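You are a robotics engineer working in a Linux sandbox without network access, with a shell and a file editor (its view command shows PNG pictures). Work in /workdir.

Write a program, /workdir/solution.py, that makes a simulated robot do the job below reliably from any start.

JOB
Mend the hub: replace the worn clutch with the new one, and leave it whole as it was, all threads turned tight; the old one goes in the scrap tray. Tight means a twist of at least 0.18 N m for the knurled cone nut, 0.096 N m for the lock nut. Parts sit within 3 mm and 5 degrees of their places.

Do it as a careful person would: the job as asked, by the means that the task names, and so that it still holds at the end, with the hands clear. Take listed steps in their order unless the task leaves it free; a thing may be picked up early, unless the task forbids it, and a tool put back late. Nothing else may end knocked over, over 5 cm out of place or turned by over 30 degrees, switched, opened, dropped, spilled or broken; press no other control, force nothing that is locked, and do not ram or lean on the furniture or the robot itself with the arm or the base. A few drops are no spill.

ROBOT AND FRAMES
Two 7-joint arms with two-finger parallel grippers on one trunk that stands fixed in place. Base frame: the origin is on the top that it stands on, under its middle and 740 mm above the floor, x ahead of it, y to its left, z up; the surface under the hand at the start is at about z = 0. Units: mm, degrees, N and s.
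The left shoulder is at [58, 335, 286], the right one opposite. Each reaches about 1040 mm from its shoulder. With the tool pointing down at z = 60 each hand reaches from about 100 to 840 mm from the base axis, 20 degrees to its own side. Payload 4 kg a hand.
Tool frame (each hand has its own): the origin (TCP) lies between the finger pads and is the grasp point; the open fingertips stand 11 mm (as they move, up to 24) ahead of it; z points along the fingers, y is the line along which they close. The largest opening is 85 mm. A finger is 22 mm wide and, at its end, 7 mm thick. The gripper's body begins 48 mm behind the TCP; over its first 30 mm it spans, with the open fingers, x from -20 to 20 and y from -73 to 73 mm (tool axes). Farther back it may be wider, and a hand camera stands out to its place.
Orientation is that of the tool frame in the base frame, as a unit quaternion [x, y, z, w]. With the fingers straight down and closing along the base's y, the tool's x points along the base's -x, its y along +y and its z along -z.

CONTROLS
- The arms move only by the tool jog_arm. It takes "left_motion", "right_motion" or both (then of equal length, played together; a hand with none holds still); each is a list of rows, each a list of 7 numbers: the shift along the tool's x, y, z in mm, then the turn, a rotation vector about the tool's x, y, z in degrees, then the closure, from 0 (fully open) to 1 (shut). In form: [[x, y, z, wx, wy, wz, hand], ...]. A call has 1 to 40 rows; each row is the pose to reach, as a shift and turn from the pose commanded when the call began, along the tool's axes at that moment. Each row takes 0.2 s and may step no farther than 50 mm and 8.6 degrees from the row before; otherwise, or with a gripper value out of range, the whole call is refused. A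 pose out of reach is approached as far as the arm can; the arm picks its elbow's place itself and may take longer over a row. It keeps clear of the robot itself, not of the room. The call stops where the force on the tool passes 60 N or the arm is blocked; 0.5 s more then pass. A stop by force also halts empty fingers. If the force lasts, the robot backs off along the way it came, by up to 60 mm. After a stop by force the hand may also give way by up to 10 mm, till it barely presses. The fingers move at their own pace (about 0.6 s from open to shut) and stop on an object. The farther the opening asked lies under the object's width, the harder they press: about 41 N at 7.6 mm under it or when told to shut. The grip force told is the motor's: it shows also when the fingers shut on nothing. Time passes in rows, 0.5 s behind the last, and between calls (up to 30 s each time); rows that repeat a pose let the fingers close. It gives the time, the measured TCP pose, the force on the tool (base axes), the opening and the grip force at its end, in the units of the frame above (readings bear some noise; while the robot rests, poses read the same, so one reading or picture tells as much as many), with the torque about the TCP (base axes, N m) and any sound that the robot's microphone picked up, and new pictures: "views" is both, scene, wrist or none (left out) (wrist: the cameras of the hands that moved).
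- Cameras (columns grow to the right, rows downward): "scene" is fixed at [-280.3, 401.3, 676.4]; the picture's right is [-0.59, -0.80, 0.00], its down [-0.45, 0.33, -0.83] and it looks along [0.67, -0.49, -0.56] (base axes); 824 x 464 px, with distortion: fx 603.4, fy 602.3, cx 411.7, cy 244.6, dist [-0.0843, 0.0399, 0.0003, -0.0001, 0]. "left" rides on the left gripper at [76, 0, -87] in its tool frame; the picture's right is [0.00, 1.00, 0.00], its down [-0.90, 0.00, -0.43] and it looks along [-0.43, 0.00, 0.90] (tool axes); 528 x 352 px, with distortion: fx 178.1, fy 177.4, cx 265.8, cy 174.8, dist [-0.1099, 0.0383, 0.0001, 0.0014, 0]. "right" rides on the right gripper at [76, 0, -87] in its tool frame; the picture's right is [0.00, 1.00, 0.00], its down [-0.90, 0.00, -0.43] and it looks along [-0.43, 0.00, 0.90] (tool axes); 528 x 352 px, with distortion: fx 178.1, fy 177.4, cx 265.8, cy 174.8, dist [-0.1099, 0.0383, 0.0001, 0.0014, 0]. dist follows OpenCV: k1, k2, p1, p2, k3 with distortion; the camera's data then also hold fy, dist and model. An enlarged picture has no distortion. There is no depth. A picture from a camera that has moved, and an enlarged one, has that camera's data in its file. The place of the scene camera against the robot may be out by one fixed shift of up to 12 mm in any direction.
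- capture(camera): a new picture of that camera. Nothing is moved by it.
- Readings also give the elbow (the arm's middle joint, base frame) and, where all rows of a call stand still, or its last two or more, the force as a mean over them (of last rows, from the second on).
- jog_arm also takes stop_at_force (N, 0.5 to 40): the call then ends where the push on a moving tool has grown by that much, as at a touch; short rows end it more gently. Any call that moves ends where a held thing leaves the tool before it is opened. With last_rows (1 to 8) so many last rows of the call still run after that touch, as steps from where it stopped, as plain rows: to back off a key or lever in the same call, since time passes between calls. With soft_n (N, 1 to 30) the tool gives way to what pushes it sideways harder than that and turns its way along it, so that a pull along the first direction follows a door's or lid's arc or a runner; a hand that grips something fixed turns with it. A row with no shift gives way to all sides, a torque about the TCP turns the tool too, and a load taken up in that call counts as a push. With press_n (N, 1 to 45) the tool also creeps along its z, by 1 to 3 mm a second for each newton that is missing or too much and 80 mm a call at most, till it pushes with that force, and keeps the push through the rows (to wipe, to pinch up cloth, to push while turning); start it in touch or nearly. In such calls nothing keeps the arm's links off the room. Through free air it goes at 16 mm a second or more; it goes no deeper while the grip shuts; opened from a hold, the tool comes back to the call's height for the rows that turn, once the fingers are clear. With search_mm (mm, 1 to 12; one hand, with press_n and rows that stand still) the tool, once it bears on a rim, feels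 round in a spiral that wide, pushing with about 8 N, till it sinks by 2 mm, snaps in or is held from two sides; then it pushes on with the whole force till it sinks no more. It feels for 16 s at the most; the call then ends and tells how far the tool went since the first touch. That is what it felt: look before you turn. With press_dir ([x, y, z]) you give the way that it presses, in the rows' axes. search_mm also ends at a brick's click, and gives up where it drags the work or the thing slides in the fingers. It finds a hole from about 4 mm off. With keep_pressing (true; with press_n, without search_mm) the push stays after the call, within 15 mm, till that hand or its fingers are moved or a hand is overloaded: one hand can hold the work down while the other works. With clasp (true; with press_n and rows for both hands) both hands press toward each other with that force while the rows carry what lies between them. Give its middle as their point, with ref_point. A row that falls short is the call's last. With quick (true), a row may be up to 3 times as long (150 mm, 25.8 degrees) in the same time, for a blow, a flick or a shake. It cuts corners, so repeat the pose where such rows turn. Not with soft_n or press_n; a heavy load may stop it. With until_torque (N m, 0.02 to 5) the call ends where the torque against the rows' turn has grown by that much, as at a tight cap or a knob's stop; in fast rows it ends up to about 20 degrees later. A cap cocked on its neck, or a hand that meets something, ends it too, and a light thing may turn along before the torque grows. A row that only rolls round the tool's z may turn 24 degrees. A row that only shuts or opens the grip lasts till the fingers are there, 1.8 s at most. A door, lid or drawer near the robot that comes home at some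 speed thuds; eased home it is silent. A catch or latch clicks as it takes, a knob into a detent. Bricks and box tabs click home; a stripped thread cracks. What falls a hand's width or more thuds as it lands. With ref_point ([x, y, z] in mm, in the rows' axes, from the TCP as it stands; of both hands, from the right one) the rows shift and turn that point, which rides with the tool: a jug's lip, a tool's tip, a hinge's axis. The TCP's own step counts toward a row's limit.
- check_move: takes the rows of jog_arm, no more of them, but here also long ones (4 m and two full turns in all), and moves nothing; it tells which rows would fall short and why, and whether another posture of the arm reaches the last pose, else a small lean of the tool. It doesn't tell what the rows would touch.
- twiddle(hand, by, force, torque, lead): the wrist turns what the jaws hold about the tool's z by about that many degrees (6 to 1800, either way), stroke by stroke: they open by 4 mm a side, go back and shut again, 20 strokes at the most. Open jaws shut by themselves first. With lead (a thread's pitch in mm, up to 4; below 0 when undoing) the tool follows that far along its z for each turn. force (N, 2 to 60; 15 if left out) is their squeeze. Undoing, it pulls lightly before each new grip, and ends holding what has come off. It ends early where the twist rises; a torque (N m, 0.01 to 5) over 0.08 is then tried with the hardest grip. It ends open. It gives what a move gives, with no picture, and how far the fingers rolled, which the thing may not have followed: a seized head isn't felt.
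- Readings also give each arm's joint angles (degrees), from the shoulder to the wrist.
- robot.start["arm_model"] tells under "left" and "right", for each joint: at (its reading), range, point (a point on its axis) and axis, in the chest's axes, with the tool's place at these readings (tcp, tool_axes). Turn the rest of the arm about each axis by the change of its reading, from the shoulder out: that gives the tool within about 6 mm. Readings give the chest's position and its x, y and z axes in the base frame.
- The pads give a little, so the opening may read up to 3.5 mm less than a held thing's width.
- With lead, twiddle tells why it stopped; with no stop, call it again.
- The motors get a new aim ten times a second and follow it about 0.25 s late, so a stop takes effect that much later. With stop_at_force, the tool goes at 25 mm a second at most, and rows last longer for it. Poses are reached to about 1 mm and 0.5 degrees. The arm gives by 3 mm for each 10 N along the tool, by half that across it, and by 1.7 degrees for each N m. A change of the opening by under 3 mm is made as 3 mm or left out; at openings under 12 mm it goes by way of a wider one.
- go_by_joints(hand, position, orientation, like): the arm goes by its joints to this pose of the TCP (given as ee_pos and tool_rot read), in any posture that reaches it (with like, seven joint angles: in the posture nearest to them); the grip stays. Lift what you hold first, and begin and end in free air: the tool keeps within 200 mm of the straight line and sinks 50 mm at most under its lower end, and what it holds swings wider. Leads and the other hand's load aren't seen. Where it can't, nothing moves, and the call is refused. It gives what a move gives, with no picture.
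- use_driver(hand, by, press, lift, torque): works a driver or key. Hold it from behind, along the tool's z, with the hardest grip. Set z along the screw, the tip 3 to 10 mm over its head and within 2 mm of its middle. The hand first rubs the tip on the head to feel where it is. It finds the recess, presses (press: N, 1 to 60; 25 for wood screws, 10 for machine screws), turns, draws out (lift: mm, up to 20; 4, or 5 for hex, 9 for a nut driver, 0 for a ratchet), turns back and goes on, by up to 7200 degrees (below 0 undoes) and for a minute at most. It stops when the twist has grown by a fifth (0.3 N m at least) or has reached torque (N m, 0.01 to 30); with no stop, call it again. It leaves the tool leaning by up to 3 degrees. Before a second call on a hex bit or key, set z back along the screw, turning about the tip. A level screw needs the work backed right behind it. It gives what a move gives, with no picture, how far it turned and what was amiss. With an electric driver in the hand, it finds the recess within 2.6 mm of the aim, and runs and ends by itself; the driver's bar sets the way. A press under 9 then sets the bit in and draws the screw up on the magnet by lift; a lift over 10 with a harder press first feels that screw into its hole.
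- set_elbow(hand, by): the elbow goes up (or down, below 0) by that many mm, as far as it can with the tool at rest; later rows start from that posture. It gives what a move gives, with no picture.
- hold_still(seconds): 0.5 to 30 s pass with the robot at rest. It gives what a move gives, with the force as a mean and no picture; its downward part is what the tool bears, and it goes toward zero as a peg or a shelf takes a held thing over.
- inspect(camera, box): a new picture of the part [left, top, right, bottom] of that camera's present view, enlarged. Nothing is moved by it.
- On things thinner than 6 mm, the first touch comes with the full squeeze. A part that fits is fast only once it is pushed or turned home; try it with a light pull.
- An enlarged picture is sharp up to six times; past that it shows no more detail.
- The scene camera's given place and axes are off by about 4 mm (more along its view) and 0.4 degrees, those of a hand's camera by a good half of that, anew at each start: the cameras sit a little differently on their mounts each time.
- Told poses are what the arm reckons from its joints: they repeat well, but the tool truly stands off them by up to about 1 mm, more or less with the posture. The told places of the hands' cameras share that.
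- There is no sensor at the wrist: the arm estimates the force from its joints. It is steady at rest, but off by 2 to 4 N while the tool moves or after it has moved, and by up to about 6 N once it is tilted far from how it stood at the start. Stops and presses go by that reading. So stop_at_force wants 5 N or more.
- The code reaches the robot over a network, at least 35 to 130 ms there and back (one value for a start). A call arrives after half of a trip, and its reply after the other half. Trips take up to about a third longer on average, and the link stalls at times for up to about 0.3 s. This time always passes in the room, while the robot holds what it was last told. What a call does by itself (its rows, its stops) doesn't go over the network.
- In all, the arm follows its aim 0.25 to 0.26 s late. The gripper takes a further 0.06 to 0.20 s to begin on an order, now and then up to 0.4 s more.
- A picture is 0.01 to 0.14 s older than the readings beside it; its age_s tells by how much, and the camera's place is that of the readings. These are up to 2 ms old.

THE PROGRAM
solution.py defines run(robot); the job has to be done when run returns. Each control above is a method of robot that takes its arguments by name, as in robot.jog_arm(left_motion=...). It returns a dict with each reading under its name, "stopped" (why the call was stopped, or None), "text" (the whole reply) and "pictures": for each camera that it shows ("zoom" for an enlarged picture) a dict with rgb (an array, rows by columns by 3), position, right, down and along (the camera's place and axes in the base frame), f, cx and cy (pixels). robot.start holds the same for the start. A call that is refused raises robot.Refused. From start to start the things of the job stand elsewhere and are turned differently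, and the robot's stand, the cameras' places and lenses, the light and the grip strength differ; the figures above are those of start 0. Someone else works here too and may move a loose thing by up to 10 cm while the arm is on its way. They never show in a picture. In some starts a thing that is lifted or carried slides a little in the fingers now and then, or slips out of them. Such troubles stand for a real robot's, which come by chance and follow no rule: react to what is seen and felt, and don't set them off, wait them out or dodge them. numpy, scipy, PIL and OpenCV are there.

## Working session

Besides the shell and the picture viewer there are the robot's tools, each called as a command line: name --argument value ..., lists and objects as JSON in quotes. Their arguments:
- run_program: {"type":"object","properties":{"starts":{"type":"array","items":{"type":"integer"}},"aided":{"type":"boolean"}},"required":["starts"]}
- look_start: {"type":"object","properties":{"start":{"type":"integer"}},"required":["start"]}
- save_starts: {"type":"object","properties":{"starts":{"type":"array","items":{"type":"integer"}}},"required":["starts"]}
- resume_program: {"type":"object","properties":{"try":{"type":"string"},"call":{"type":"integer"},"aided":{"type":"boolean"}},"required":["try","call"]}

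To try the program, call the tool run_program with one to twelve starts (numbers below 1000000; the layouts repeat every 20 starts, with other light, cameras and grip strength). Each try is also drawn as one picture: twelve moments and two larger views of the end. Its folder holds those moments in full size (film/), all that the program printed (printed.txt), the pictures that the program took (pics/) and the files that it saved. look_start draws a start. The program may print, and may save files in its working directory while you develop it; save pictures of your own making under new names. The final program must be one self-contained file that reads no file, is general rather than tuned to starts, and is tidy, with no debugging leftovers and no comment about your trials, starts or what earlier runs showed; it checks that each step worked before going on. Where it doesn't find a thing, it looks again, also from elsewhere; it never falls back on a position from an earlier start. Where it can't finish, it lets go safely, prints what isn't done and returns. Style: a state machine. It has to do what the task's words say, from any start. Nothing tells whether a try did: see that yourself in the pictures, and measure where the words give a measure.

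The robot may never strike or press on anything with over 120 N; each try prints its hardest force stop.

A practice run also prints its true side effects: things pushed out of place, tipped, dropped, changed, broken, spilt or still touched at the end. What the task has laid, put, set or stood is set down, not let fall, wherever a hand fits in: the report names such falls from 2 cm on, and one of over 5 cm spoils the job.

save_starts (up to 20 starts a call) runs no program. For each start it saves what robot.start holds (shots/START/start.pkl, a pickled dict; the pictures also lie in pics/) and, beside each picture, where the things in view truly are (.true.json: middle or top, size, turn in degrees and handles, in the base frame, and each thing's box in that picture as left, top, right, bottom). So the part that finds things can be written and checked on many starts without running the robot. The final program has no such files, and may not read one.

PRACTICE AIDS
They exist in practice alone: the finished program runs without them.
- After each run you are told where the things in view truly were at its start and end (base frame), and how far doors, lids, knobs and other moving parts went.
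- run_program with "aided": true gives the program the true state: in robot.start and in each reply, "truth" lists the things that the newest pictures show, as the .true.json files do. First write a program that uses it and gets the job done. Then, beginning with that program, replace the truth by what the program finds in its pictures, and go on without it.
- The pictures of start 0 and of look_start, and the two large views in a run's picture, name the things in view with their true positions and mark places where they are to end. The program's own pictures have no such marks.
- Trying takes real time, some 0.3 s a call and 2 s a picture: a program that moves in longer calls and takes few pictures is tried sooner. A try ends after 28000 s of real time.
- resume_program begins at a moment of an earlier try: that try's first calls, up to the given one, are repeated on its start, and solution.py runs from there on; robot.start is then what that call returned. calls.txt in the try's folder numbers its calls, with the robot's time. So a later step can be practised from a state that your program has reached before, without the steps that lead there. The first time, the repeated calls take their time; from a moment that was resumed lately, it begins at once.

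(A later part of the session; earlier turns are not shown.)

```bash
cd /workdir && cat dev/src/00_head.py dev/src/10_view.py dev/src/20_fit.py
```

```text
"""Mend the coaster hub: swap its worn clutch for the new one and scrap the old.

The job is a state machine (class Job). Lengths are in mm, angles in degrees, forces in N.
"""
from contextlib import suppress
from dataclasses import dataclass, replace
from itertools import product

import cv2
import numpy as np
from scipy import ndimage
from scipy.optimize import least_squares
from scipy.spatial.transform import Rotation

UP = np.array([0.0, 0.0, 1.0])


class Trouble(Exception):
    """A step went wrong; the job may still go on."""


# ---------------------------------------------------------------- geometry

def wrap(angle, period=360.0):
    return (angle + period / 2) % period - period / 2


def heading(angle):
    angle = np.radians(angle)
    return np.stack([np.cos(angle), np.sin(angle), 0 * angle], -1)


def unit(vectors):
    return vectors / np.maximum(np.linalg.norm(vectors, axis=-1, keepdims=True), 1e-9)


def bearing(vector):
    return np.degrees(np.arctan2(vector[1], vector[0]))


def angle_between(a, b):
    return float(np.degrees(np.arccos(np.clip(unit(a) @ unit(b), -1, 1))))


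def turn(rotvec):
    return Rotation.from_rotvec(np.array(rotvec, float), degrees=True).as_matrix()


def rotvec_of(matrix):
    return Rotation.from_matrix(matrix).as_rotvec(degrees=True)


def at(xy, z):
    return np.array([xy[0], xy[1], z], float)


def distance(a, b):
    """The distance between two places as seen from above."""
    return float(np.hypot(a[0] - b[0], a[1] - b[1]))


def pointing_down(yaw, lean=0.0):
    """Tool axes with the camera toward `yaw` and the wrist leaning away from it by `lean`."""
    return np.column_stack([heading(yaw), heading(yaw - 90), -UP]) @ turn([0, lean, 0])


def yaw_of(tool):
    return bearing(tool[:, 1]) + 90


@dataclass
class Pose:
    """A frame: its origin and its axes as columns."""
    pos: np.ndarray
    rot: np.ndarray

    def __mul__(self, inner):
        return Pose(self.pos + self.rot @ inner.pos, self.rot @ inner.rot)

    def inverse(self):
        return Pose(-self.rot.T @ self.pos, self.rot.T)

    def place(self, points):
        return self.pos + np.asarray(points, float) @ self.rot.T

    def shifted(self, shift):
        return Pose(self.pos + shift, self.rot)

    def varied(self, change):
        """Shifted and turned in its own axes by six numbers."""
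        return self * Pose(np.array(change[:3], float), turn(change[3:]))

    @property
    def axis(self):
        return self.rot[:, 2]

    @property
    def spin(self):
        return bearing(self.rot[:, 0])

    @property
    def tilt(self):
        return angle_between(self.axis, UP)

    @property
    def on_end(self):
        return abs(self.axis[2]) > 0.95

    def near(self, other, shift, angle):
        return (np.linalg.norm(self.pos - other.pos) < shift
                and np.linalg.norm(rotvec_of(self.rot.T @ other.rot)) < angle)


def upright(xy, z=0.0, spin=0.0):
    return Pose(at(xy, z), turn([0, 0, spin]))


# ---------------------------------------------------------------- pictures

class View:
    """A picture with its camera. `mount` corrects the told place of the camera."""

    def __init__(self, picture, mount=None):
        self.rgb = np.asarray(picture["rgb"])
        self.size = np.array(self.rgb.shape[1::-1])
        self.focal = np.array([picture["f"], picture.get("fy", picture["f"])])
        self.centre = np.array([picture["cx"], picture["cy"]])
        self.dist = picture.get("dist")
        axes = np.column_stack([picture["right"], picture["down"], picture["along"]])
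        self.told = Pose(np.array(picture["position"], float), Rotation.from_matrix(axes).as_matrix())
        self.pose = self.told if mount is None else self.told * mount
        self.covered = np.zeros(self.rgb.shape[:2], np.uint8)
        self.tensors = {}

    def pixels(self, points):
        """Where points of the base frame show; far outside the picture if they don't."""
        return self.project((np.asarray(points, float) - self.pose.pos) @ self.pose.rot)

    def project(self, local):
        flat = local[..., :2] / np.maximum(local[..., 2:], 1.0)
        if self.dist is not None:
            k1, k2, p1, p2, k3 = self.dist
            flat = np.clip(flat, -4, 4)
            x, y = flat[..., 0], flat[..., 1]
            r2 = x * x + y * y
            gain = 1 + r2 * (k1 + r2 * (k2 + r2 * k3))
            flat = np.stack([x * gain + 2 * p1 * x * y + p2 * (r2 + 2 * x * x),
                             y * gain + 2 * p2 * x * y + p1 * (r2 + 2 * y * y)], -1)
        return flat * self.focal + self.centre

    def shows(self, points, border=0):
        pixels = self.pixels(points)
        return np.all((pixels >= border) & (pixels <= self.size - 1 - border), axis=-1)

    def read(self, layer, points):
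        """A layer of the picture where the points show; zero outside."""
        return sample(layer, self.pixels(points))

    def scale(self, point):
        """Pixels per mm at a point."""
        return self.focal[0] / max((point - self.pose.pos) @ self.pose.axis, 1.0)

    def cover(self, corners):
        """Mark the pixels behind a convex body as of no use."""
        hull = cv2.convexHull(np.clip(self.pixels(corners), -1e4, 1e4).astype(np.int32))
        cv2.fillConvexPoly(self.covered, hull, 1)

    def tensor(self, blur):
        """Per pixel the squared colour gradient: its size, and its way as a doubled angle."""
        if blur not in self.tensors:
            shade = cv2.GaussianBlur(np.log(self.rgb.astype(np.float32) + 30), (0, 0), blur)
            gx, gy = (cv2.Sobel(shade, cv2.CV_32F, *way) * blur / 8 for way in ((1, 0), (0, 1)))
            self.tensors[blur] = np.dstack([(gx * gx + gy * gy).sum(2), (gx * gx - gy * gy).sum(2),
                                            (2 * gx * gy).sum(2)])
        return self.tensors[blur]


def sample(layer, pixels):
    grid = np.clip(pixels, -1e4, 1e4).astype(np.float32)
    grid = grid.reshape(grid.shape[0], -1, 2)
    values = cv2.remap(layer.astype(np.float32, copy=False), grid, None, cv2.INTER_LINEAR)
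    return values.reshape(pixels.shape[:-1] + layer.shape[2:])


def disc(radius):
    reach = int(np.ceil(radius))
    return (np.hypot(*np.mgrid[-reach:reach + 1, -reach:reach + 1]) <= radius).astype(np.uint8)


def change(before, view):
    """Per pixel, how much two pictures from the same place differ."""
    old, new = (np.log(cv2.GaussianBlur(each.rgb.astype(np.float32), (0, 0), 0.8) + 20) for each in (before, view))
    new -= np.median(new - old, axis=(0, 1))
    return np.maximum(np.maximum(new - cv2.dilate(old, disc(1.5)), cv2.erode(old, disc(1.5)) - new).max(axis=2), 0)


class Colours:
    """A picture's pixels sorted by colour, judged against the wood of the table in it.

    `odd` is what stands out from its surroundings and, given a picture from `before`, is new.
    """

    def __init__(self, view, before=None):
        rgb = cv2.GaussianBlur(view.rgb.astype(np.float32), (0, 0), 0.8) + 6
        red, green, blue = np.log(rgb).transpose(2, 0, 1)
        self.light = (red + green) / 2
        self.warmth = self.light - blue
        self.redness = red - green
        ground = np.stack(np.meshgrid(np.arange(80, 520, 8.0), np.arange(-400, 300, 8.0), [0.0]), -1)[:, :, 0]
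        seen = view.read(np.dstack([self.light, self.warmth, self.redness]), ground)[view.shows(ground)]
        woody = seen[(seen[:, 0] > 4.2) & (seen[:, 1] > 0.25) & (seen[:, 2] < 0.5)]
        light, warmth, redness = np.median(woody, axis=0) if len(woody) > 30 else (5.1, 0.5, 0.2)
        self.light = self.light - light
        self.warmth = self.warmth - warmth
        self.redness = self.redness - redness
        self.wood = ((self.warmth > -0.45 * warmth) & (self.warmth < 0.5) & (self.light > -0.75)
                     & (np.abs(self.redness - 0.3 * self.warmth) < 0.11))
        self.red = (self.redness > 0.45) & (self.warmth < 0.5)
        self.blue = (self.redness < -0.45) & (self.warmth < -0.7)
        self.black = self.light < -0.9
        around = np.log(cv2.medianBlur(view.rgb, 41).astype(np.float32) + 6)
        self.odd = np.minimum(np.linalg.norm(np.log(rgb) - around, axis=2) / 0.6, 1) * ~(self.red | self.blue)
        if before is not None:
            self.odd = np.minimum(self.odd, change(before, view) / 0.3)


# ---------------------------------------------------------------- shapes and their edges in pictures

SURE_MATCH, GOOD_MATCH, FAIR_MATCH = 0.45, 0.3, 0.22


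@dataclass(frozen=True)
class Section:
    """A slice of a turned part; `sides` is 6 for a hexagon, more for teeth, 0 if it is round.

    A flat, or a gap between teeth, faces along x.
    """
    bottom: float
    top: float
    radius: float
    taper: float = 0.0
    sides: int = 0

    def radius_at(self, height, angle):
        radius = self.radius + self.taper * (height - self.bottom)
        if not self.sides:
            return radius + 0 * angle
        off = np.abs(wrap(angle, 360 / self.sides))
        if self.sides == 6:
            return radius / np.cos(np.radians(off))
        return radius * np.interp(off * self.sides / 180, [0.0, 0.22, 0.87], [0.835, 0.845, 1.0])

    def rim(self, height):
        count = 12 * self.sides or 12 * round(2 + self.radius / 4)
        angles = (np.arange(count) + 0.5) * 360 / count
        before, after = (self.radius_at(height, a)[:, None] * heading(a) for a in (angles - 0.1, angles + 0.1))
        return (before + after) / 2 + height * UP, unit(after - before)

    def outline(self, eye):
        """The two lines where the sight from `eye` grazes a round section."""
        cosine = self.radius_at(eye[2], 0.0) / max(np.hypot(eye[0], eye[1]), 1e-6)
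        if self.sides or abs(cosine) >= 1:
            return []
        heights = np.arange(self.bottom + 1, self.top - 0.5, 2.0)[:, None]
        outs = [heading(bearing(eye) + side * np.degrees(np.arccos(cosine))) for side in (-1, 1)]
        return [(self.radius_at(heights, 0.0) * out + heights * UP, 0 * heights + unit(UP + self.taper * out))
                for out in outs]


class Shape:
    """A turned part standing on its foot, given by sections of its outside and of its bore."""

    def __init__(self, outside, bore=()):
        self.outside, self.bore = outside, bore
        self.height = max(section.top for section in outside)
        self.radius = max(section.radius for section in outside)
        self.sides = max(section.sides for section in outside)
        self.rims = list({(height, round(section.radius_at(height, 0.0), 1)): section.rim(height)
                          for section in (*outside, *bore) for height in (section.bottom, section.top)}.values())
        self.corners = np.concatenate([points for points, _ in self.rims])
        self.middle = self.height / 2 * UP
        self.size = np.linalg.norm(self.corners - self.middle, axis=1).max()

    def resting(self, place, rot):
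        """The pose with these axes in which it touches the level of `place`, its middle right above."""
        return Pose(place - at(rot @ self.middle, (self.corners @ rot[2]).min()), rot)

    def floor(self, pose):
        """The level on which it rests at that pose."""
        return max(pose.place(self.corners)[:, 2].min(), 0.0)

    def contains(self, points):
        height, radius = points[..., 2], np.hypot(points[..., 0], points[..., 1])
        angle = np.degrees(np.arctan2(points[..., 1], points[..., 0]))
        inside = np.zeros(height.shape, bool)
        for section in self.outside:
            inside |= ((height >= section.bottom) & (height <= section.top)
                       & (radius < section.radius_at(height, angle) - 0.05))
        for section in self.bore:
            inside &= ((height < section.bottom) | (height > section.top)
                       | (radius > section.radius_at(height, angle) + 0.05))
        return inside

    def hides(self, points, eye):
        steps = np.concatenate([np.arange(0.4, 6, 0.8), np.arange(7, 90, 2.0)])
        return self.contains(points[:, None] + unit(eye - points)[:, None] * steps[:, None]).any(axis=1)

    def edges(self, eye):
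        """Points and tangents of the rims and outlines that show from `eye`."""
        lines = self.rims + [line for section in self.outside for line in section.outline(eye)]
        points, tangents = (np.concatenate(arrays) for arrays in zip(*lines))
        shown = ~self.hides(points, eye)
        return points[shown], tangents[shown]


class Sighting:
    """The edges that a shape should show in a view. `blinds` are other (shape, pose) in the way."""

    def __init__(self, view, shape, pose, blinds=()):
        self.view = view
        points, tangents = shape.edges(pose.inverse().place(view.pose.pos))
        placed = pose.place(points)
        shown = view.shows(placed, 3) & (view.read(view.covered, placed) == 0)
        for other, where in blinds:
            back = where.inverse()
            shown &= ~other.hides(back.place(placed), back.place(view.pose.pos))
        self.points, self.tangents = points[shown], tangents[shown]

    def pixels(self, pose):
        return self.view.pixels(pose.place(self.points))

    def normals(self, pose):
        along = unit(self.view.pixels(pose.place(self.points + 0.1 * self.tangents)) - self.pixels(pose))
        return along[:, ::-1] * [1, -1]

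    def response(self, pixels, normals, blur):
        """The gradient across each edge, and how clearly it is an edge of that way (up to 1)."""
        size, first, second = np.moveaxis(sample(self.view.tensor(blur), pixels), -1, 0)
        nx, ny = normals.T
        aligned = first * (nx * nx - ny * ny) + second * 2 * nx * ny
        return np.sqrt(np.maximum(size + aligned, 0) / 2), aligned / (size + 0.03 ** 2)

    def scores(self, pose, shifts, blur):
        """How well the edges match with the pose shifted by each of `shifts`."""
        if len(self.points) < 12:
            return np.zeros(len(shifts))
        pixels = self.view.pixels(pose.place(self.points) + shifts[:, None])
        return self.response(pixels, self.normals(pose), blur)[1].mean(axis=1)

    def match(self, pose, reach):
        """The nearest edge of the picture for each point: its pixel, normal and clearness."""
        pixels, normals = self.pixels(pose), self.normals(pose)
        offsets = np.arange(-reach - 0.5, reach + 0.6, 0.5)
        across, clear = self.response(pixels + offsets[:, None, None] * normals, normals, 1.0)
        before, middle, after = across[:-2], across[1:-1], across[2:]
        merit = ((middle > before) & (middle >= after)) * np.clip(clear[1:-1], 0, 1)
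        best = np.argmax(merit * middle ** 0.3 * np.exp(-(offsets[1:-1, None] / reach) ** 2), axis=0)
        before, middle, after, merit = (a[best, np.arange(len(best))] for a in (before, middle, after, merit))
        offset = offsets[1:-1][best] + 0.25 * (after - before) / np.maximum(2 * middle - before - after, 1e-9)
        return pixels + np.where(merit > 0, offset, 0)[:, None] * normals, normals, merit


def fit(sightings, poses, spread, reaches=(6, 4, 2.5, 2)):
    """Find the numbers with which `poses(numbers)` puts each sighting's edges on its picture's.

    `spread` is how far each number may be from zero. Gives the numbers and each sighting's match.
    """
    numbers, spread = np.zeros(len(spread)), np.array(spread, float)
    if min(len(sighting.points) for sighting in sightings) < 12:
        return numbers, np.zeros(len(sightings))
    for reach in reaches:
        matches = [sighting.match(pose, reach) for sighting, pose in zip(sightings, poses(numbers))]
        targets, normals, merits = (np.concatenate(arrays) for arrays in zip(*matches))

        def misses(trial):
            pixels = np.concatenate([s.pixels(pose) for s, pose in zip(sightings, poses(trial))])
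            return ((pixels - targets) * normals).sum(axis=1)

        miss = misses(numbers)
        slopes = np.column_stack([(misses(numbers + 0.01 * way) - miss) / 0.01 for way in np.eye(len(spread))])
        step = np.zeros(len(spread))
        for _ in range(6):
            weights = 0.1 * merits / (1 + ((miss + slopes @ step) / (0.35 * reach)) ** 2)
            step = -np.linalg.solve(slopes.T * weights @ slopes + np.diag(spread ** -2),
                                    slopes.T * weights @ miss + numbers * spread ** -2)
        numbers = numbers + step
    agreed = merits * np.exp(-(misses(numbers) / 1.5) ** 2)
    ends = np.cumsum([len(sighting.points) for sighting in sightings])[:-1]
    return numbers, np.array([share.mean() for share in np.split(agreed, ends)])


def spots(reach, step):
    """Level shifts on a grid within a circle."""
    line = np.arange(-np.ceil(reach / step), np.ceil(reach / step) + 1) * step
    grid = np.stack(np.meshgrid(line, line, [0.0]), -1).reshape(-1, 3)
    return grid[np.linalg.norm(grid, axis=1) <= reach + step / 2]


def search(view, shape, guesses, reach, blinds=()):
    """The best match of a shape near any of the guessed poses, shifted on the level."""
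    scale = view.scale(guesses[0].pos)
    blur = max(1.0, round(scale * min(1.0, shape.radius / 15)) * 0.5)
    shifts = spots(reach, 1.6 * blur / scale)
    best, best_score = guesses[0], -1.0
    for guess in guesses:
        sighting = Sighting(view, shape, guess, blinds)
        if shape.sides > 6:
            sighting.points, sighting.tangents = sighting.points[::2], sighting.tangents[::2]
        scores = sighting.scores(guess, shifts, blur)
        if scores.max() > best_score:
            best, best_score = guess.shifted(shifts[scores.argmax()]), scores.max()
    return best, best_score


def spins(shape, pose):
    """The pose turned about its axis in steps, if it stands on an end and has corners."""
    if not (shape.sides and pose.on_end):
        return [pose]
    return [pose.varied([0, 0, 0, 0, 0, 360 / shape.sides * k / 8]) for k in range(-4, 4)]


def refine(view, shape, guess, spread, blinds=(), axes=np.eye(3)):
    """The pose near `guess` that fits best, and its match. `spread`: three shifts, three turns."""
    middle = guess.place(shape.middle)

    def poses(numbers):
        rot = turn(axes @ numbers[3:])
        return [Pose(middle + axes @ numbers[:3] + rot @ (guess.pos - middle), rot @ guess.rot)]

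    numbers, match = fit([Sighting(view, shape, guess, blinds)], poses, spread)
    return poses(numbers)[0], float(match[0])
```

```bash
cd /workdir && cat dev/src/25_parts.py dev/src/30_table.py dev/src/40_arm.py
```

```text
# ---------------------------------------------------------------- the hand and the hub's parts

FULL_OPENING = 85.0
CAMERA = np.array([76.0, 0.0, -87.0])
LEAN_BACK, LEAN_ON, LEAN_FAR = -32.0, 45.0, 72.0


def fingertip(width):
    """How far the fingertips stand ahead of the TCP; the fingers swing on 57 mm links."""
    return np.sqrt(57.15 ** 2 - (width / 2 - 5.5) ** 2) - 33.15


def hand_balls(width):
    """Balls (x, y, z, radius) in the tool frame that fill the hand and the wrist."""
    half = width / 2
    fingers = [(x, side * y, z, radius) for side in (-1, 1) for x, y, z, radius in (
        (-6, half + 4, fingertip(width) - 6, 6), (6, half + 4, fingertip(width) - 6, 6),
        (0, half + 6, -5, 13), (0, half + 12, -25, 18), (0, 0.5 * half + 28, -60, 26))]
    wrist = [(0, 0, z, 46) for z in range(-100, -330, -45)]
    return np.array(fingers + wrist + [(*CAMERA, 28), (45, 0, -120, 35), (45, 0, -175, 35)], float)


def above(floor, tool, width):
    """The tool's pose, raised as far as it takes to keep the fingertips off that level."""
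    lowest = tool.place([(x, 0, fingertip(width)) for x in (-11, 11)])[:, 2].min()
    return tool.shifted(max(floor + 1.5 - lowest, 0) * UP)


@dataclass(frozen=True)
class Grip:
    """A way to hold a part: `point` of the tool lies on its axis, `height` from its foot."""
    width: float
    height: float
    lean: float = 0.0
    point: tuple = (0.0, 0.0, 0.0)

    def tool(self, pose, yaw):
        rot = pointing_down(yaw, self.lean)
        return Pose(pose.place(self.height * UP) - rot @ self.point, rot)

    def matches(self, hold):
        """Whether a part that has this pose in the tool is held this way."""
        return (np.linalg.norm(hold.place(self.height * UP) - self.point) < 7
                and angle_between(hold.axis, pointing_down(0, self.lean)[2]) < 10)


def pinch(width, height, lean):
    """A grip with the fingertips, for a part that is only to be put down again."""
    return Grip(width, height, lean, (0, 0, fingertip(width) - 8))


@dataclass(frozen=True, eq=False)
class Part:
    """A loose part of the hub.

    seat: the height of its foot in the hub. grip: how it is held to go on or come off.
    waists: the width and height at which it can be pinched when upright, on its side, and upside down.
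    tilts: those at which it may come to rest on a table.
    """
    name: str
    shape: Shape
    seat: float
    grip: Grip
    waists: tuple
    tilts: tuple

    @property
    def opening(self):
        return min(2 * self.shape.radius + 17, FULL_OPENING)

    def ways_to_take(self, pose):
        """Grips with their yaws: that for the hub, those that help it up, then those that only move it."""
        waist, length = self.waists[round(pose.tilt / 90)], self.shape.height
        if pose.on_end:
            yaws = pose.spin + 90 + np.arange(0, 360, 360 / (self.shape.sides or 36))
            ways = [(self.grip, yaws)] if pose.tilt < 90 else []
            return ways + [(pinch(*waist, lean), yaws) for lean in (LEAN_BACK, LEAN_ON, 0)]
        ahead, back = bearing(pose.axis), bearing(-pose.axis)
        ways = [(pinch(*waist, LEAN_BACK), [ahead]), (pinch(*waist, LEAN_ON), [back]), (pinch(*waist, 0), [ahead, back])]
        if pose.tilt < 60:
            return [(replace(self.grip, lean=pose.tilt), [back]), (replace(self.grip, lean=LEAN_BACK), [ahead])] + ways
        return ways + [(pinch(length, length / 2, lean), [ahead + 90, back + 90]) for lean in (0, LEAN_BACK, LEAN_ON)]

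    def leans_to_rest(self, hold):
        """The hand's leans at which it may be let go from this hold, the most upright first.

        It rights itself from a small tilt. A disc can't lie on its side, so it is stood on its rim to topple.
        """
        if abs(hold.axis[1]) > 0.7:
            return [0.0]
        standing, leans = np.degrees(np.arctan2(hold.axis[0], -hold.axis[2])), []
        for tilt, most in ((0, LEAN_ON), (90, LEAN_ON) if 90 in self.tilts else (60, LEAN_FAR), (180, LEAN_ON)):
            leans += [np.clip(lean, LEAN_BACK, most) for lean in (wrap(standing - tilt), wrap(standing + tilt))
                      if LEAN_BACK - 22 < lean < most + 22]
        return list(dict.fromkeys(np.round(leans, 3))) or [0.0]


AXLE_TOP = 154.0
AXLE = Shape([Section(0, AXLE_TOP - 1.5, 4.5), Section(AXLE_TOP - 1.5, AXLE_TOP, 4.5, taper=-1)])
PITCH = 1.0
THREAD = 6 * 360.0

LOCK_NUT = Part(
    "lock nut", Shape([Section(0, 10, 9.5, sides=6)], [Section(0, 10, 5.0)]),
    seat=140, grip=Grip(18.9, 25.8), waists=((18.9, 5), (20.5, 5), (18.9, 5)), tilts=(0, 90))
CONE_NUT = Part(
    "cone nut", Shape([Section(0, 1.3, 9.25), Section(1.3, 12, 12.6)], [Section(0, 12, 5.0)]),
    seat=128, grip=Grip(24.8, 25.8), waists=3 * ((24.8, 6),), tilts=(0, 90, 180))
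SPROCKET = Part(
    "sprocket", Shape([Section(0, 15, 12.75), Section(15, 18.5, 21), Section(18.5, 21.5, 38.6, sides=18),
                       Section(21.5, 31.6, 17.5)], [Section(0, 31.6, 5.5)]),
    seat=96, grip=Grip(34.9, 46.5), waists=3 * ((75.5, 20),), tilts=(0, 36, 180))
SHELL = Part(
    "shell", Shape([Section(0, 6, 22.5), Section(6, 9, 30.5), Section(9, 61, 21.5), Section(61, 64, 30.5),
                    Section(64, 73.6, 22.5)],
                   [Section(0, 58, 18.5), Section(58, 72.5, 13.5), Section(72.5, 73.6, 13.5, taper=1)]),
    seat=37, grip=Grip(44.9, 87.5), waists=((60.5, 62.5), (43.2, 31), (60.5, 7.5)), tilts=(0, 90, 180))
# The axle is too long for the hand to reach a clutch from straight above, so the hand leans.
NEW_CLUTCH, WORN_CLUTCH = (Part(
    name, Shape([Section(0, 13, 16.3), Section(13, 24, 16.3, taper=taper)], [Section(0, 24, 5.5)]),
    seat=67, grip=Grip(31.6, 10, lean=35, point=(-4.5, 0, 19)), waists=3 * ((31.6, 7),), tilts=(0, 90, 107, 180))
    for name, taper in (("new clutch", -0.28), ("worn clutch", -0.38)))
NUTS = (CONE_NUT, LOCK_NUT)
MENDED = (NEW_CLUTCH, SHELL, SPROCKET, CONE_NUT, LOCK_NUT)

TRAY_SIZE, TRAY_RIM, TRAY_FLOOR = np.array([110, 130]), 28.0, 4.0
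TRAY_WALL = [(*(TRAY_SIZE / 2 * (x, y)), 0) for x, y in product(np.linspace(-1, 1, 9), repeat=2) if 1 in (abs(x), abs(y))]


# ---------------------------------------------------------------- the table

class Table:
    """What stands on the table, carved out of pictures: space seen against bare wood is empty."""
    CELL = 10.0
    XS, YS, ZS = np.arange(-200, 800, CELL), np.arange(-600, 550, CELL), np.arange(0, 290, CELL)
    GROUND = np.stack(np.meshgrid(XS, YS, [0.0], indexing="ij"), -1)[:, :, 0]

    def __init__(self):
        self.space = np.stack(np.meshgrid(self.XS, self.YS, self.ZS, indexing="ij"), -1)
        self.empty = np.zeros(self.space.shape[:3], bool)
        x, y = self.GROUND[..., 0], np.abs(self.GROUND[..., 1])
        mast = np.select([(x <= 20) & (y <= 20), (x <= 70) & (y <= 30), np.hypot(x, y) <= 50], [500.0, 115.0, 85.0])
        self.lowest, self.highest = mast, np.full(mast.shape, np.inf)
        self.views = []
        self.heights = self.room = None

    def add(self, view, before=None):
        colours = Colours(view, before)
        self.views.append((view, colours))
        labels, _ = ndimage.label(cv2.morphologyEx(colours.wood.astype(np.uint8), cv2.MORPH_OPEN, disc(2)))
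        large = np.bincount(labels.ravel()) > 400
        large[0] = False
        self.empty |= view.read(large[labels], self.space) > 0.9
        self.rebuild()

    def bound(self, cells, lowest=0.0, highest=np.inf):
        """Overrule the pictures on how high these cells are."""
        self.lowest[cells] = np.maximum(self.lowest[cells], lowest)
        self.highest[cells] = np.minimum(self.highest[cells], highest)
        self.rebuild()

    def rebuild(self):
        carved = np.cumprod(~self.empty, axis=2).sum(axis=2) * self.CELL
        self.heights = np.maximum(np.minimum(carved, self.highest), self.lowest)
        solid = np.arange(0, 600, self.CELL) < self.heights[..., None]
        self.room = ndimage.distance_transform_edt(~solid) * self.CELL - self.CELL / 2

    def within(self, xy, radius):
        return np.hypot(self.GROUND[..., 0] - xy[0], self.GROUND[..., 1] - xy[1]) <= radius

    def evidence(self, colour, height, since=0, until=None):
        """Per cell, the share of the views that show this colour at that height over it."""
        points, views = self.GROUND + height * UP, self.views[since:until]
        votes = sum(view.read(getattr(colours, colour) * (view.covered == 0), points) for view, colours in views)
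        return votes / np.maximum(sum(view.read(view.covered == 0, points) for view, _ in views), 2.5)

    def peaks(self, scores, apart, least):
        """The places of the highest scores, best first."""
        scores = scores.copy()
        while scores.max() > least:
            place = self.GROUND[np.unravel_index(scores.argmax(), scores.shape)]
            scores[self.within(place, apart)] = least
            yield place

    def clearance(self, points, posts=(), slack=0.0):
        """How far points are from `posts`, each (x, y, radius, top), and from the map's things less `slack`."""
        cells = (points - [self.XS[0], self.YS[0], 0]) / self.CELL
        room = ndimage.map_coordinates(self.room, np.moveaxis(cells, -1, 0), order=1, mode="nearest") + slack
        if len(posts):
            posts, points = np.array(posts), points[..., None, :]
            aside = np.linalg.norm(points[..., :2] - posts[:, :2], axis=-1) - posts[:, 2]
            room = np.minimum(room, np.hypot(aside.clip(0), (points[..., 2] - posts[:, 3]).clip(0)).min(axis=-1))
        return room


# ---------------------------------------------------------------- an arm

UPPER_ARM, FOREARM, HAND = 420.8, 314.4, 309.5
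ROLL_RANGE = 155.0


class Arm:
    """One arm. `aim` is the pose last commanded, from which the rows of a call count."""

    def __init__(self, robot, side):
        self.robot, self.side = robot, side
        self.reading = robot.start
        joints = robot.start["arm_model"][side]["point"]
        self.shoulder = at(joints[0], joints[1][2]) + robot.start["chest position"]
        self.aim = self.pose
        self.opening = self.width
        self.loaded = False
        self.roll = self.read("joint angles")[6] * (1 if side == "right" else -1)
        self.roll += wrap(self.roll_of(self.aim) - self.roll)
        self.lens = dict(robot.start["pictures"][side])
        self.told_mount = self.aim.inverse() * View(self.lens).told
        self.mount = None

    def read(self, name):
        return self.reading[f"{self.side}_{name}"]

    @property
    def pose(self):
        return Pose(np.array(self.read("ee_pos"), float), Rotation.from_quat(self.read("tool_rot")).as_matrix())

    @property
    def width(self):
        return self.read("width")

    @property
    def holds(self):
        return self.read("grip_force") > 4 and self.width > self.opening + 2

    # -- posture

    def azimuth(self, place):
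        return bearing(place - self.shoulder)

    def roll_of(self, pose):
        """How far the tool is turned from its camera facing away from the shoulder."""
        roll = wrap(yaw_of(pose.rot) - self.azimuth(pose.pos))
        return roll if abs(roll) <= ROLL_RANGE + 1 else self.roll + wrap(roll - self.roll)

    def over(self, place, height, roll):
        """The tool straight down over a place."""
        return Pose(at(place, height), pointing_down(self.azimuth(at(place, 0)) + roll))

    def joints(self, pose):
        """The right arm's joint angles for a pose, with the elbow straight up."""
        wrist = pose.place([0, 0, -HAND]) - self.shoulder
        span = np.clip(np.linalg.norm(wrist), 150, UPPER_ARM + FOREARM - 0.1)
        bend = np.arccos((span ** 2 - UPPER_ARM ** 2 - FOREARM ** 2) / (2 * UPPER_ARM * FOREARM))
        lag = np.arctan2(FOREARM * np.sin(bend), UPPER_ARM + FOREARM * np.cos(bend))
        swing, pitch, bend = bearing(wrist), angle_between(wrist, UP) - np.degrees(lag), np.degrees(bend)
        hand = (turn(swing * UP) @ turn([0, pitch + bend, 0])).T @ pose.rot
        twist, roll = -bearing(hand[:, 2]), wrap(bearing(hand[2]))
        return [float(angle) for angle in (swing, pitch, 0, bend, twist, angle_between(hand[:, 2], UP), roll)]

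    def elbow(self, pose):
        swing, pitch = self.joints(pose)[:2]
        return self.shoulder + turn(swing * UP) @ turn([0, pitch, 0]) @ (UPPER_ARM * UP)

    def forearm(self, pose):
        """Points from the elbow toward the wrist."""
        return np.linspace(self.elbow(pose), pose.place([0, 0, -HAND]), 4, endpoint=False)

    def reaches(self, pose):
        return 28 < self.joints(pose)[3] < 141 and abs(self.roll_of(pose)) <= ROLL_RANGE

    def strain(self, pose):
        """How near a pose brings the wrist's joints to their ends, or the hand in line with the forearm."""
        twist, flex, roll = self.joints(pose)[4:]
        return (twist / 100) ** 4 + (flex / 105) ** 8 + (roll / 110) ** 4 + max(30 - flex, 0) / 4

    @property
    def askew(self):
        """Whether the elbow has wandered aside or the wrist has flipped over."""
        joints = self.read("joint angles")
        return abs(joints[2]) > 25 or abs(joints[4]) > 135 or joints[5] < 0

    # -- moving

    def motion(self, rows):
        return {self.side + "_motion": [[*map(float, shift), *map(float, spin),
                                         float(np.clip(1 - opening / FULL_OPENING, 0, 1))]
                                        for shift, spin, opening in rows]}

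    def jog(self, rows, **options):
        """Play rows of (shift, turn, opening); tells whether the last pose was reached."""
        start, (shift, spin, self.opening) = self.aim, rows[-1]
        goal = start.varied([*shift, *spin])
        self.reading = self.robot.jog_arm(**self.motion(rows), **options)
        pose, stopped = self.pose, self.reading["stopped"] or ""
        arrived = not stopped and "press_n" not in options and goal.near(pose, 5, 3)
        if "on the row's line" in stopped:
            along = unit(goal.pos - start.pos)
            self.aim = Pose(start.pos + along * (along @ (pose.pos - start.pos)), goal.rot)
        else:
            self.aim = goal if arrived else pose
        self.roll = self.roll_of(self.aim)
        if self.loaded and not self.holds:
            raise Trouble("the part has left the fingers")
        return arrived

    def rows_to(self, poses):
        """Rows for poses that follow one another; the turn may grow past half a circle."""
        rows, last = [], np.zeros(3)
        for pose in poses:
            step = self.aim.inverse() * pose
            spin = rotvec_of(step.rot)
            last = min((spin, spin - 360 * unit(spin)), key=lambda other: np.linalg.norm(other - last))
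            rows.append((step.pos, last, self.opening))
        return rows

    def way(self, start, goal, stride, swivel=8.2):
        """Poses from `start` to `goal`; the tool turns the way that its wrist has room for."""
        swing = self.azimuth(goal.pos) + self.roll_of(goal) - self.azimuth(start.pos) - self.roll_of(start)
        rest = rotvec_of((turn(swing * UP) @ start.rot).T @ goal.rot)
        length, angle = np.linalg.norm(goal.pos - start.pos), abs(swing) + np.linalg.norm(rest)
        count = int(max(length / stride, angle / swivel)) + 1
        return [Pose(start.pos + share * (goal.pos - start.pos),
                     turn(share * swing * UP) @ start.rot @ turn(share * rest))
                for share in np.arange(1, count + 1) / count]

    def can_pass(self, corners):
        legs = zip([self.aim, *corners], corners)
        poses = [pose for start, goal in legs for pose in self.way(start, goal, 400, 45)]
        return "fall short" not in self.robot.check_move(**self.motion(self.rows_to(poses)))["text"]

    def move(self, goal, stride=40.0, **options):
        """Go straight to `goal`; tells whether it got there."""
        poses = self.way(self.aim, goal, stride)
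        count = 40 if np.allclose(self.aim.rot, goal.rot, atol=0.1) else 18
        return all(self.jog(self.rows_to(poses[k:k + count]), **options) for k in range(0, len(poses), count))

    def go(self, goal, stride=40.0):
        if not self.move(goal, stride):
            raise Trouble(f"the {self.side} arm stopped short: {self.reading['stopped'] or 'no room'}")

    def settle(self, goal):
        """Go to `goal`, and make up for what the readings then still miss."""
        for _ in range(3):
            self.go(goal, stride=15)
            self.rest()
            if goal.near(self.pose, 1.2, 0.7):
                break
            self.aim = self.pose

    def feel(self, goal, force, stride=5.0):
        """Go to `goal` slowly, but stop at a touch; tells whether it got there."""
        return self.move(goal, stride, stop_at_force=force)

    def find_hole(self):
        """Bear down lightly and feel round until the held part sinks."""
        down = (-self.aim.rot[2]).tolist()
        self.jog([((0, 0, 0), (0, 0, 0), self.opening)] * 2, press_n=8, search_mm=5, press_dir=down)

    def rest(self):
        self.reading = self.robot.hold_still(seconds=0.5)

    def raise_elbow(self):
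        """Long moves let the elbow sink aside, toward the things on the table."""
        sunk = self.elbow(self.aim)[2] - self.read("elbow")[2]
        if sunk > 50:
            self.reading = self.robot.set_elbow(hand=self.side, by=float(sunk - 10))

    def swing(self, goal, joints):
        """Go to `goal` by the joints, into the posture that is nearest to these angles."""
        self.reading = self.robot.go_by_joints(hand=self.side, position=goal.pos.tolist(), like=joints,
                                               orientation=Rotation.from_matrix(goal.rot).as_quat().tolist())
        self.aim = goal if goal.near(self.pose, 3, 2) else self.pose
        self.roll = self.roll_of(self.aim)

    def spin(self, angle):
        """Turn about the tool's z; clockwise from above is positive."""
        count = int(abs(angle) / 23.9) + 1
        if not self.jog([((0, 0, 0), (0, 0, angle * (k + 1) / count), self.opening) for k in range(count)]):
            raise Trouble("the wrist can't turn")

    def fingers(self, opening):
        if abs(opening - self.opening) > 0.5:
            self.jog([((0, 0, 0), (0, 0, 0), min(opening, FULL_OPENING))])

    # -- seeing

    def view(self, picture):
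        """A picture of this hand's camera, with the fingers marked."""
        view = View(picture, self.mount)
        tool = view.told * self.told_mount.inverse()
        half, tip = self.width / 2, fingertip(self.width)
        for side in (-1, 1):
            for xs, ys, zs in (((-12, 12), (half - 0.3, half + 9), (tip - 39, tip + 0.5)),
                               ((-16, 16), (half + 3, half + 26), (-45, tip - 22))):
                view.cover(tool.place([(x, side * y, z) for x in xs for y in ys for z in zs]))
        view.cover(tool.place([(x, y, z) for x in (-22, 22) for y in (-75, 75) for z in (-75, -55)]))
        return view

    def camera(self):
        """This hand's camera as it stands now, without a new picture."""
        told = self.pose * self.told_mount
        right, down, along = told.rot.T
        return self.view({**self.lens, "position": told.pos, "right": right, "down": down, "along": along})

    def capture(self):
        self.rest()
        return self.view(self.robot.capture(camera=self.side)["pictures"][self.side])

    def zoom(self, point, reach):
        """An enlarged picture of all within `reach` of a point."""
        self.rest()
        camera = self.camera()
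        half = np.minimum(np.array([1.5, 1.0]) * reach * camera.scale(point), camera.size / 2)
        middle = np.clip(camera.pixels(point), half, camera.size - half)
        box = [int(round(edge)) for edge in (*(middle - half), *(middle + half))]
        return self.view(self.robot.inspect(camera=self.side, box=box)["pictures"]["zoom"])
```

```bash
cd /workdir && cat dev/src/50_bench.py
```

```text
# ---------------------------------------------------------------- the bench: where things are, and ways among them

HOVER = 55.0
HIGH = 320.0
ANY_YAW = np.arange(0, 360, 10.0)
SURVEY = ((250, -300), (250, -80), (250, 140), (130, 50))
OUTSKIRTS = ((60, -130), (430, -330), (470, -80), (430, 150), (250, 300), (40, 200))


class Bench:
    """The working arm with all that is known of the things around it."""

    def __init__(self, arm):
        self.arm = arm
        self.table = Table()
        self.hub = None
        self.tray = None
        self.places = {}
        self.held = None
        self.hold = None
        self.lookouts = []
        self.goal = None
        self.shunned = []

    def on_hub(self, pose):
        return self.hub is not None and distance(pose.pos, self.hub) < 6

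    def in_tray(self, place, margin=0.0):
        return np.all(np.abs(self.tray.inverse().place(place))[..., :2] < TRAY_SIZE / 2 + margin, axis=-1)

    # -- room

    def posts(self, without=()):
        """The known things as upright cylinders: (x, y, radius, top)."""
        posts = []
        for part, pose in self.places.items():
            if part not in without:
                corners, middle = pose.place(part.shape.corners), pose.place(part.shape.middle)
                posts.append((*middle[:2], np.linalg.norm((corners - middle)[:, :2], axis=1).max(), corners[:, 2].max()))
        if self.tray is not None:
            posts += [(x, y, 5, TRAY_RIM) for x, y, _ in self.tray.place(TRAY_WALL)]
        if self.hub is not None and "hub" not in without:
            posts += [(*self.hub[:2], 6, AXLE_TOP), (*self.hub[:2], 20, NEW_CLUTCH.seat)]
        return posts

    def room(self, poses, width, without=(), slack=0.0):
        """For each pose of the tool, the clearance of each ball of the hand and the forearm."""
        balls = hand_balls(width)
        points = np.array([np.vstack([pose.place(balls[:, :3]), self.arm.forearm(pose)]) for pose in poses])
        return self.table.clearance(points, self.posts(without), slack) - np.append(balls[:, 3], 4 * [60])

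    def is_clear(self, poses):
        """Whether the hand and its load have room at all these poses."""
        if self.held:
            load = np.array([(pose * self.hold).place(self.held.shape.corners[::7]) for pose in poses])
            if self.table.clearance(load, self.posts()).min() < 9:
                return False
        return self.room(poses, self.arm.opening).min() > 15

    def ranked(self, groups, width, without=(), least=0.0, slack=0.0):
        """Group by group, the best of the poses that the arm reaches from above with at least that clearance."""
        arm, ranked = self.arm, []
        for poses in groups:
            costs = []
            for pose in filter(arm.reaches, poses):
                room = self.room([pose.shifted(rise * UP) for rise in (0, 40, 100)], width, without, slack)
                if room.min() >= least and not any(pose.near(other, 20, 19) for other in self.shunned):
                    strain = abs(arm.roll_of(pose) - arm.roll) / 100 + arm.strain(pose)
                    costs.append(((np.maximum(35 + slack - room, 0) ** 2).sum() / 100 + strain, pose))
            ranked += [pose for _, pose in sorted(costs, key=lambda entry: entry[0])[:24 // len(groups)]]
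        return ranked

    def free_spots(self, part):
        """Bare places near the hub, in easy reach, with room for the hand on all sides; the best first."""
        table, ground = self.table, self.table.GROUND
        room = np.minimum(table.clearance(ground, self.posts()), table.clearance(ground + 120 * UP) - 30)
        room -= part.shape.radius
        reach = np.linalg.norm(ground[..., :2] - self.arm.shoulder[:2], axis=-1)
        scores = np.minimum(room, 72) - 0.12 * np.linalg.norm(ground - self.hub, axis=-1)
        usable = (room > 15) & (reach > 300) & (reach < 600) & (ground[..., 0] > 100) & (np.abs(ground[..., 1]) < 340)
        return list(table.peaks(np.where(usable & ~self.in_tray(ground), scores, -999), 60, -999))[:6]

    # -- ways

    def route(self, goal):
        """The corners of a way up, across at the lowest level that is clear, and down."""
        arm = self.arm
        lowest = max(arm.aim.pos[2], goal.pos[2])
        for level in np.arange(lowest, max(lowest + 1, 440), 20):
            start, end = (Pose(at(pose.pos, level), pose.rot) for pose in (arm.aim, goal))
            if self.is_clear([start] + arm.way(start, end, 15)):
                break
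        return [start, end, goal]

    def travel(self, goal):
        arm = self.arm
        for corner in self.route(goal):
            if not corner.near(arm.aim, 0.2, 0.1):
                for pose in arm.way(arm.aim, corner, 600, 120):
                    arm.go(pose, stride=30 if self.held else 45)
                    arm.raise_elbow()

    def straighten(self, toward):
        """Rise, and go by the joints into a posture with the elbow straight up, high over a pose."""
        arm, level = self.arm, HIGH + (60 if self.held else 0)
        if arm.aim.pos[2] < level - 15:
            arm.move(Pose(at(arm.aim.pos, level), pointing_down(yaw_of(arm.aim.rot))))
        if arm.aim.pos[2] < level - 15:
            raise Trouble("the arm can't rise")
        reach = np.clip(distance(toward.pos, arm.shoulder), 330, 540)
        goal = arm.over(arm.shoulder + reach * heading(arm.azimuth(toward.pos)), level,
                        np.clip(arm.roll_of(toward), -125, 125))
        with suppress(arm.robot.Refused):
            arm.swing(goal, arm.joints(goal))

    def approach(self, ranked, height):
        """Go that high over the first of the ranked poses that the arm can really take, and give it."""
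        if not ranked:
            return None
        for afresh in [True] if self.arm.askew and not self.held else [False, True]:
            if afresh:
                self.straighten(ranked[0])
            for pose in ranked:
                if self.arm.can_pass(self.route(pose.shifted(height * UP)) + [pose]):
                    self.goal = pose
                    self.travel(pose.shifted(height * UP))
                    return pose
        return None

    def placings(self, spot, lean):
        """The tool's poses with that lean at which the held part rests on a spot."""
        rots = [pointing_down(yaw, lean) for yaw in ANY_YAW]
        tools = [self.held.shape.resting(spot, rot @ self.hold.rot) * self.hold.inverse() for rot in rots]
        return [above(spot[2], tool, self.arm.width) for tool in tools]

    # -- looking

    def look_from(self, place, height):
        """Put the camera over a place, with the TCP at that height or more; tells whether it got there."""
        rots = [pointing_down(yaw, 12) for yaw in ANY_YAW[::2]]
        groups = [[Pose(at(place - rot @ CAMERA, height + rise), rot) for rot in rots] for rise in (0, 50, 100, 150)]
        return self.try_for(self.ranked(groups, self.arm.opening, least=10))

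    def try_for(self, ranked):
        """Go to one of these poses to look; it does no harm to fall short in free air."""
        try:
            return self.approach(ranked, 0) is not None
        except Trouble:
            if self.arm.reading["stopped"]:
                raise
            return False

    def map_here(self, before=None):
        """Add a picture to the map of the table, with the known things in it marked."""
        view = self.arm.capture()
        for part, pose in self.places.items():
            view.cover(pose.place(part.shape.middle + 1.15 * (part.shape.corners - part.shape.middle)))
        if before is not None and self.hub is not None:
            for part in (SHELL, SPROCKET, LOCK_NUT):
                view.cover(at(self.hub, part.seat) + part.shape.corners)
        self.table.add(view, before)
        return view

    def sweeps(self, near=None):
        """Look ever more widely; after each round, give the number of its first view."""
        views = self.table.views
        if near is None:
            yield 0
        self.arm.fingers(FULL_OPENING)
        first = len(views)
        for pose, before in self.lookouts:
            if self.try_for([pose]):
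                self.map_here(before)
        yield first
        around = SURVEY if near is None else [near + 110 * heading(angle) for angle in (0, 90, 180, 270)]
        for places in (around, OUTSKIRTS):
            first = len(views)
            for place in places:
                if self.look_from(at(place, 0), 300):
                    self.map_here()
            yield first

    def odd_spots(self, part, since, moved):
        """Places where the views agree on a thing of about the part's size that isn't known."""
        table, ground, shape = self.table, self.table.GROUND, part.shape
        height = min(shape.height, 45) * 0.7
        odd = table.evidence("odd", height, since)
        if moved:
            odd *= 1 - 0.65 * ndimage.maximum_filter(table.evidence("odd", height, until=2 + len(SURVEY)), 3)
        scores = ndimage.gaussian_filter(odd, shape.radius / 22)
        ring = cv2.morphologyEx(np.pad(disc((shape.size + 14) / table.CELL), 1), cv2.MORPH_GRADIENT, disc(1))
        scores -= 0.7 * ndimage.percentile_filter(odd, 75, footprint=ring)
        known = [(x, y, radius, 60) for x, y, radius, _ in self.posts()]
        scores *= (table.clearance(ground + 55 * UP, known) > 4) & table.within(self.hub, 520)
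        return list(table.peaks(scores, 45, 0.12))

    def blinds(self, part, pose):
        """What hides a part that sits on the hub."""
        if not self.on_hub(pose):
            return []
        over = [(other.shape, upright(pose.pos, other.seat, where.spin))
                for other, where in self.places.items() if self.on_hub(where) and other.seat > part.seat]
        return over + [(AXLE, upright(pose.pos))]

    def fit_part(self, view, part, guesses, reach, rise):
        """A part's best pose within `reach` of the guesses and about `rise` of their height, and its match."""
        shape = part.shape
        pose, _ = search(view, shape, guesses, reach, self.blinds(part, guesses[0]))
        spin = 4 if shape.sides or not pose.on_end else 0.01
        return refine(view, shape, pose, [2, 2, rise, 0.01, 0.01, spin], self.blinds(part, pose))

    def sight(self, part, guess, reach, rise=1.0):
        """Look for a part near a guessed pose; gives its pose and how well it matches."""
        view = self.arm.zoom(guess.place(part.shape.middle), part.shape.size + reach + 5)
        return self.fit_part(view, part, spins(part.shape, guess), reach, rise)

    def identify(self, part, place, tilts):
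        """Look for a part near a place, lying at any of these tilts; gives its pose and how well it matches."""
        shape, fits = part.shape, []
        place = at(place, TRAY_FLOOR if self.in_tray(place) else 0)
        reach = max(25, 0.8 * shape.size)
        view = self.arm.zoom(place + shape.middle, shape.size + reach + 3)
        for tilt in tilts:
            poses = [shape.resting(place, turn(way * UP) @ turn([0, tilt, 0])) for way in ANY_YAW]
            guesses = spins(shape, poses[0]) if poses[0].on_end else poses
            fits.append(self.fit_part(view, part, guesses, reach, self.unevenness(place)))
        return max(fits, key=lambda fit: fit[1])

    def find_at(self, part, place, tilts):
        """A part's pose near a place, or None. A doubtful match has to hold from a second side."""
        if not self.look_from(place, 130 + part.shape.height):
            return None
        pose, match = self.identify(part, place, tilts)
        if GOOD_MATCH < match < SURE_MATCH:
            sides = (at(pose.pos, 0) + 100 * heading(self.arm.azimuth(pose.pos) + way) for way in (180, 90, 270, 0))
            if any(self.look_from(side, 130 + part.shape.height) for side in sides):
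                pose, match = self.sight(part, pose, 2)
        return pose if match > GOOD_MATCH else None

    def unevenness(self, place):
        """How unsure the height of the ground is: near the hub a part may lie on its plate."""
        return 3.0 if distance(place, self.hub) < 80 else 0.3

    def sight_held(self):
        """Look how the held part sits in the fingers; if it has slid, note that and tell by how far."""
        arm, shape = self.arm, self.held.shape
        view = arm.zoom((arm.aim * self.hold).place(shape.middle), 1.3 * shape.size + 9)
        tool, grasp = arm.pose, Pose(np.array([0, 0, fingertip(arm.width) - 8]), np.eye(3))

        def best_of(pitches, drops, reach):
            slides = [tool * grasp.varied([0, 0, 0, 0, pitch, 0]) * grasp.inverse() for pitch in pitches]
            guesses = [(slide * self.hold).shifted(-drop * UP) for slide in slides for drop in drops]
            spread = [2, 0.5, 2, 0.5, 3, 3 if shape.sides else 0.01]
            return refine(view, shape, search(view, shape, guesses, reach)[0], spread, axes=tool.rot)

        pose, match = best_of([0], [0], 7)
        if match < SURE_MATCH:
            slid = best_of(np.arange(-24, 25, 8), np.arange(-4, 0.2 * shape.height + 7, 4), 12)
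            pose, match = slid if slid[1] > match + 0.03 else (pose, match)
        hold, ends = tool.inverse() * pose, [0 * UP, shape.height * UP]
        slide = np.linalg.norm(hold.place(ends) - self.hold.place(ends), axis=1).max()
        if match < FAIR_MATCH or slide < 2:
            return 0.0
        self.hold = hold
        return slide

    def sight_tray(self, near):
        """Lay the tray's outline over the red near a place, and note its pose; tells whether it is there."""
        view, line = self.arm.capture(), np.arange(-220, 221, 2.5)
        if self.held:
            view.cover((self.arm.pose * self.hold).place(self.held.shape.corners))
        plane = at(near, TRAY_RIM) + np.stack(np.meshgrid(line, line, [0.0], indexing="ij"), -1)[:, :, 0]
        red = view.read((2.0 * Colours(view).red - 1) * (view.covered == 0), plane)
        patch = plane[52:-52, 52:-52] - at(near, TRAY_RIM)
        best = least = 0.25
        for spin in range(0, 180, 5):
            outline = np.all(np.abs(patch @ turn(spin * UP))[..., :2] <= TRAY_SIZE / 2, axis=-1)
            share = cv2.filter2D(red, -1, outline.astype(np.float32), borderType=cv2.BORDER_CONSTANT) / outline.sum()
            if share.max() > best:
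                best, self.tray = share.max(), upright(plane[np.unravel_index(share.argmax(), share.shape)], 0, spin)
        return best > least

    def calibrate(self, sights):
        """From the same parts seen at several turns of the wrist: the hub's axis and the camera's true seat."""
        def misses(numbers):
            mount = upright((0, 0)).varied(numbers[:6])
            rows = [numbers[:6] / [2, 2, 3, 0.25, 0.25, 0.25]]
            for view, part, pose in sights:
                mark = 0.7 * part.shape.height
                seen = view.pose.inverse().place(pose.place(mark * UP))
                miss = (view.told * mount).inverse().place(at(numbers[6:], part.seat + mark)) - seen
                depth = miss @ unit(seen)
                rows += [(miss - depth * unit(seen)) / 0.3, [depth * part.shape.radius / 25]]
            return np.concatenate(rows)

        result = least_squares(misses, [0] * 6 + list(sights[-1][2].pos[:2]), loss="soft_l1")
        agreed = np.sqrt(np.mean(result.fun ** 2)) < 2
        if agreed:
            self.arm.mount, self.hub = upright((0, 0)).varied(result.x[:6]), at(result.x[6:], 0)
        return agreed
```

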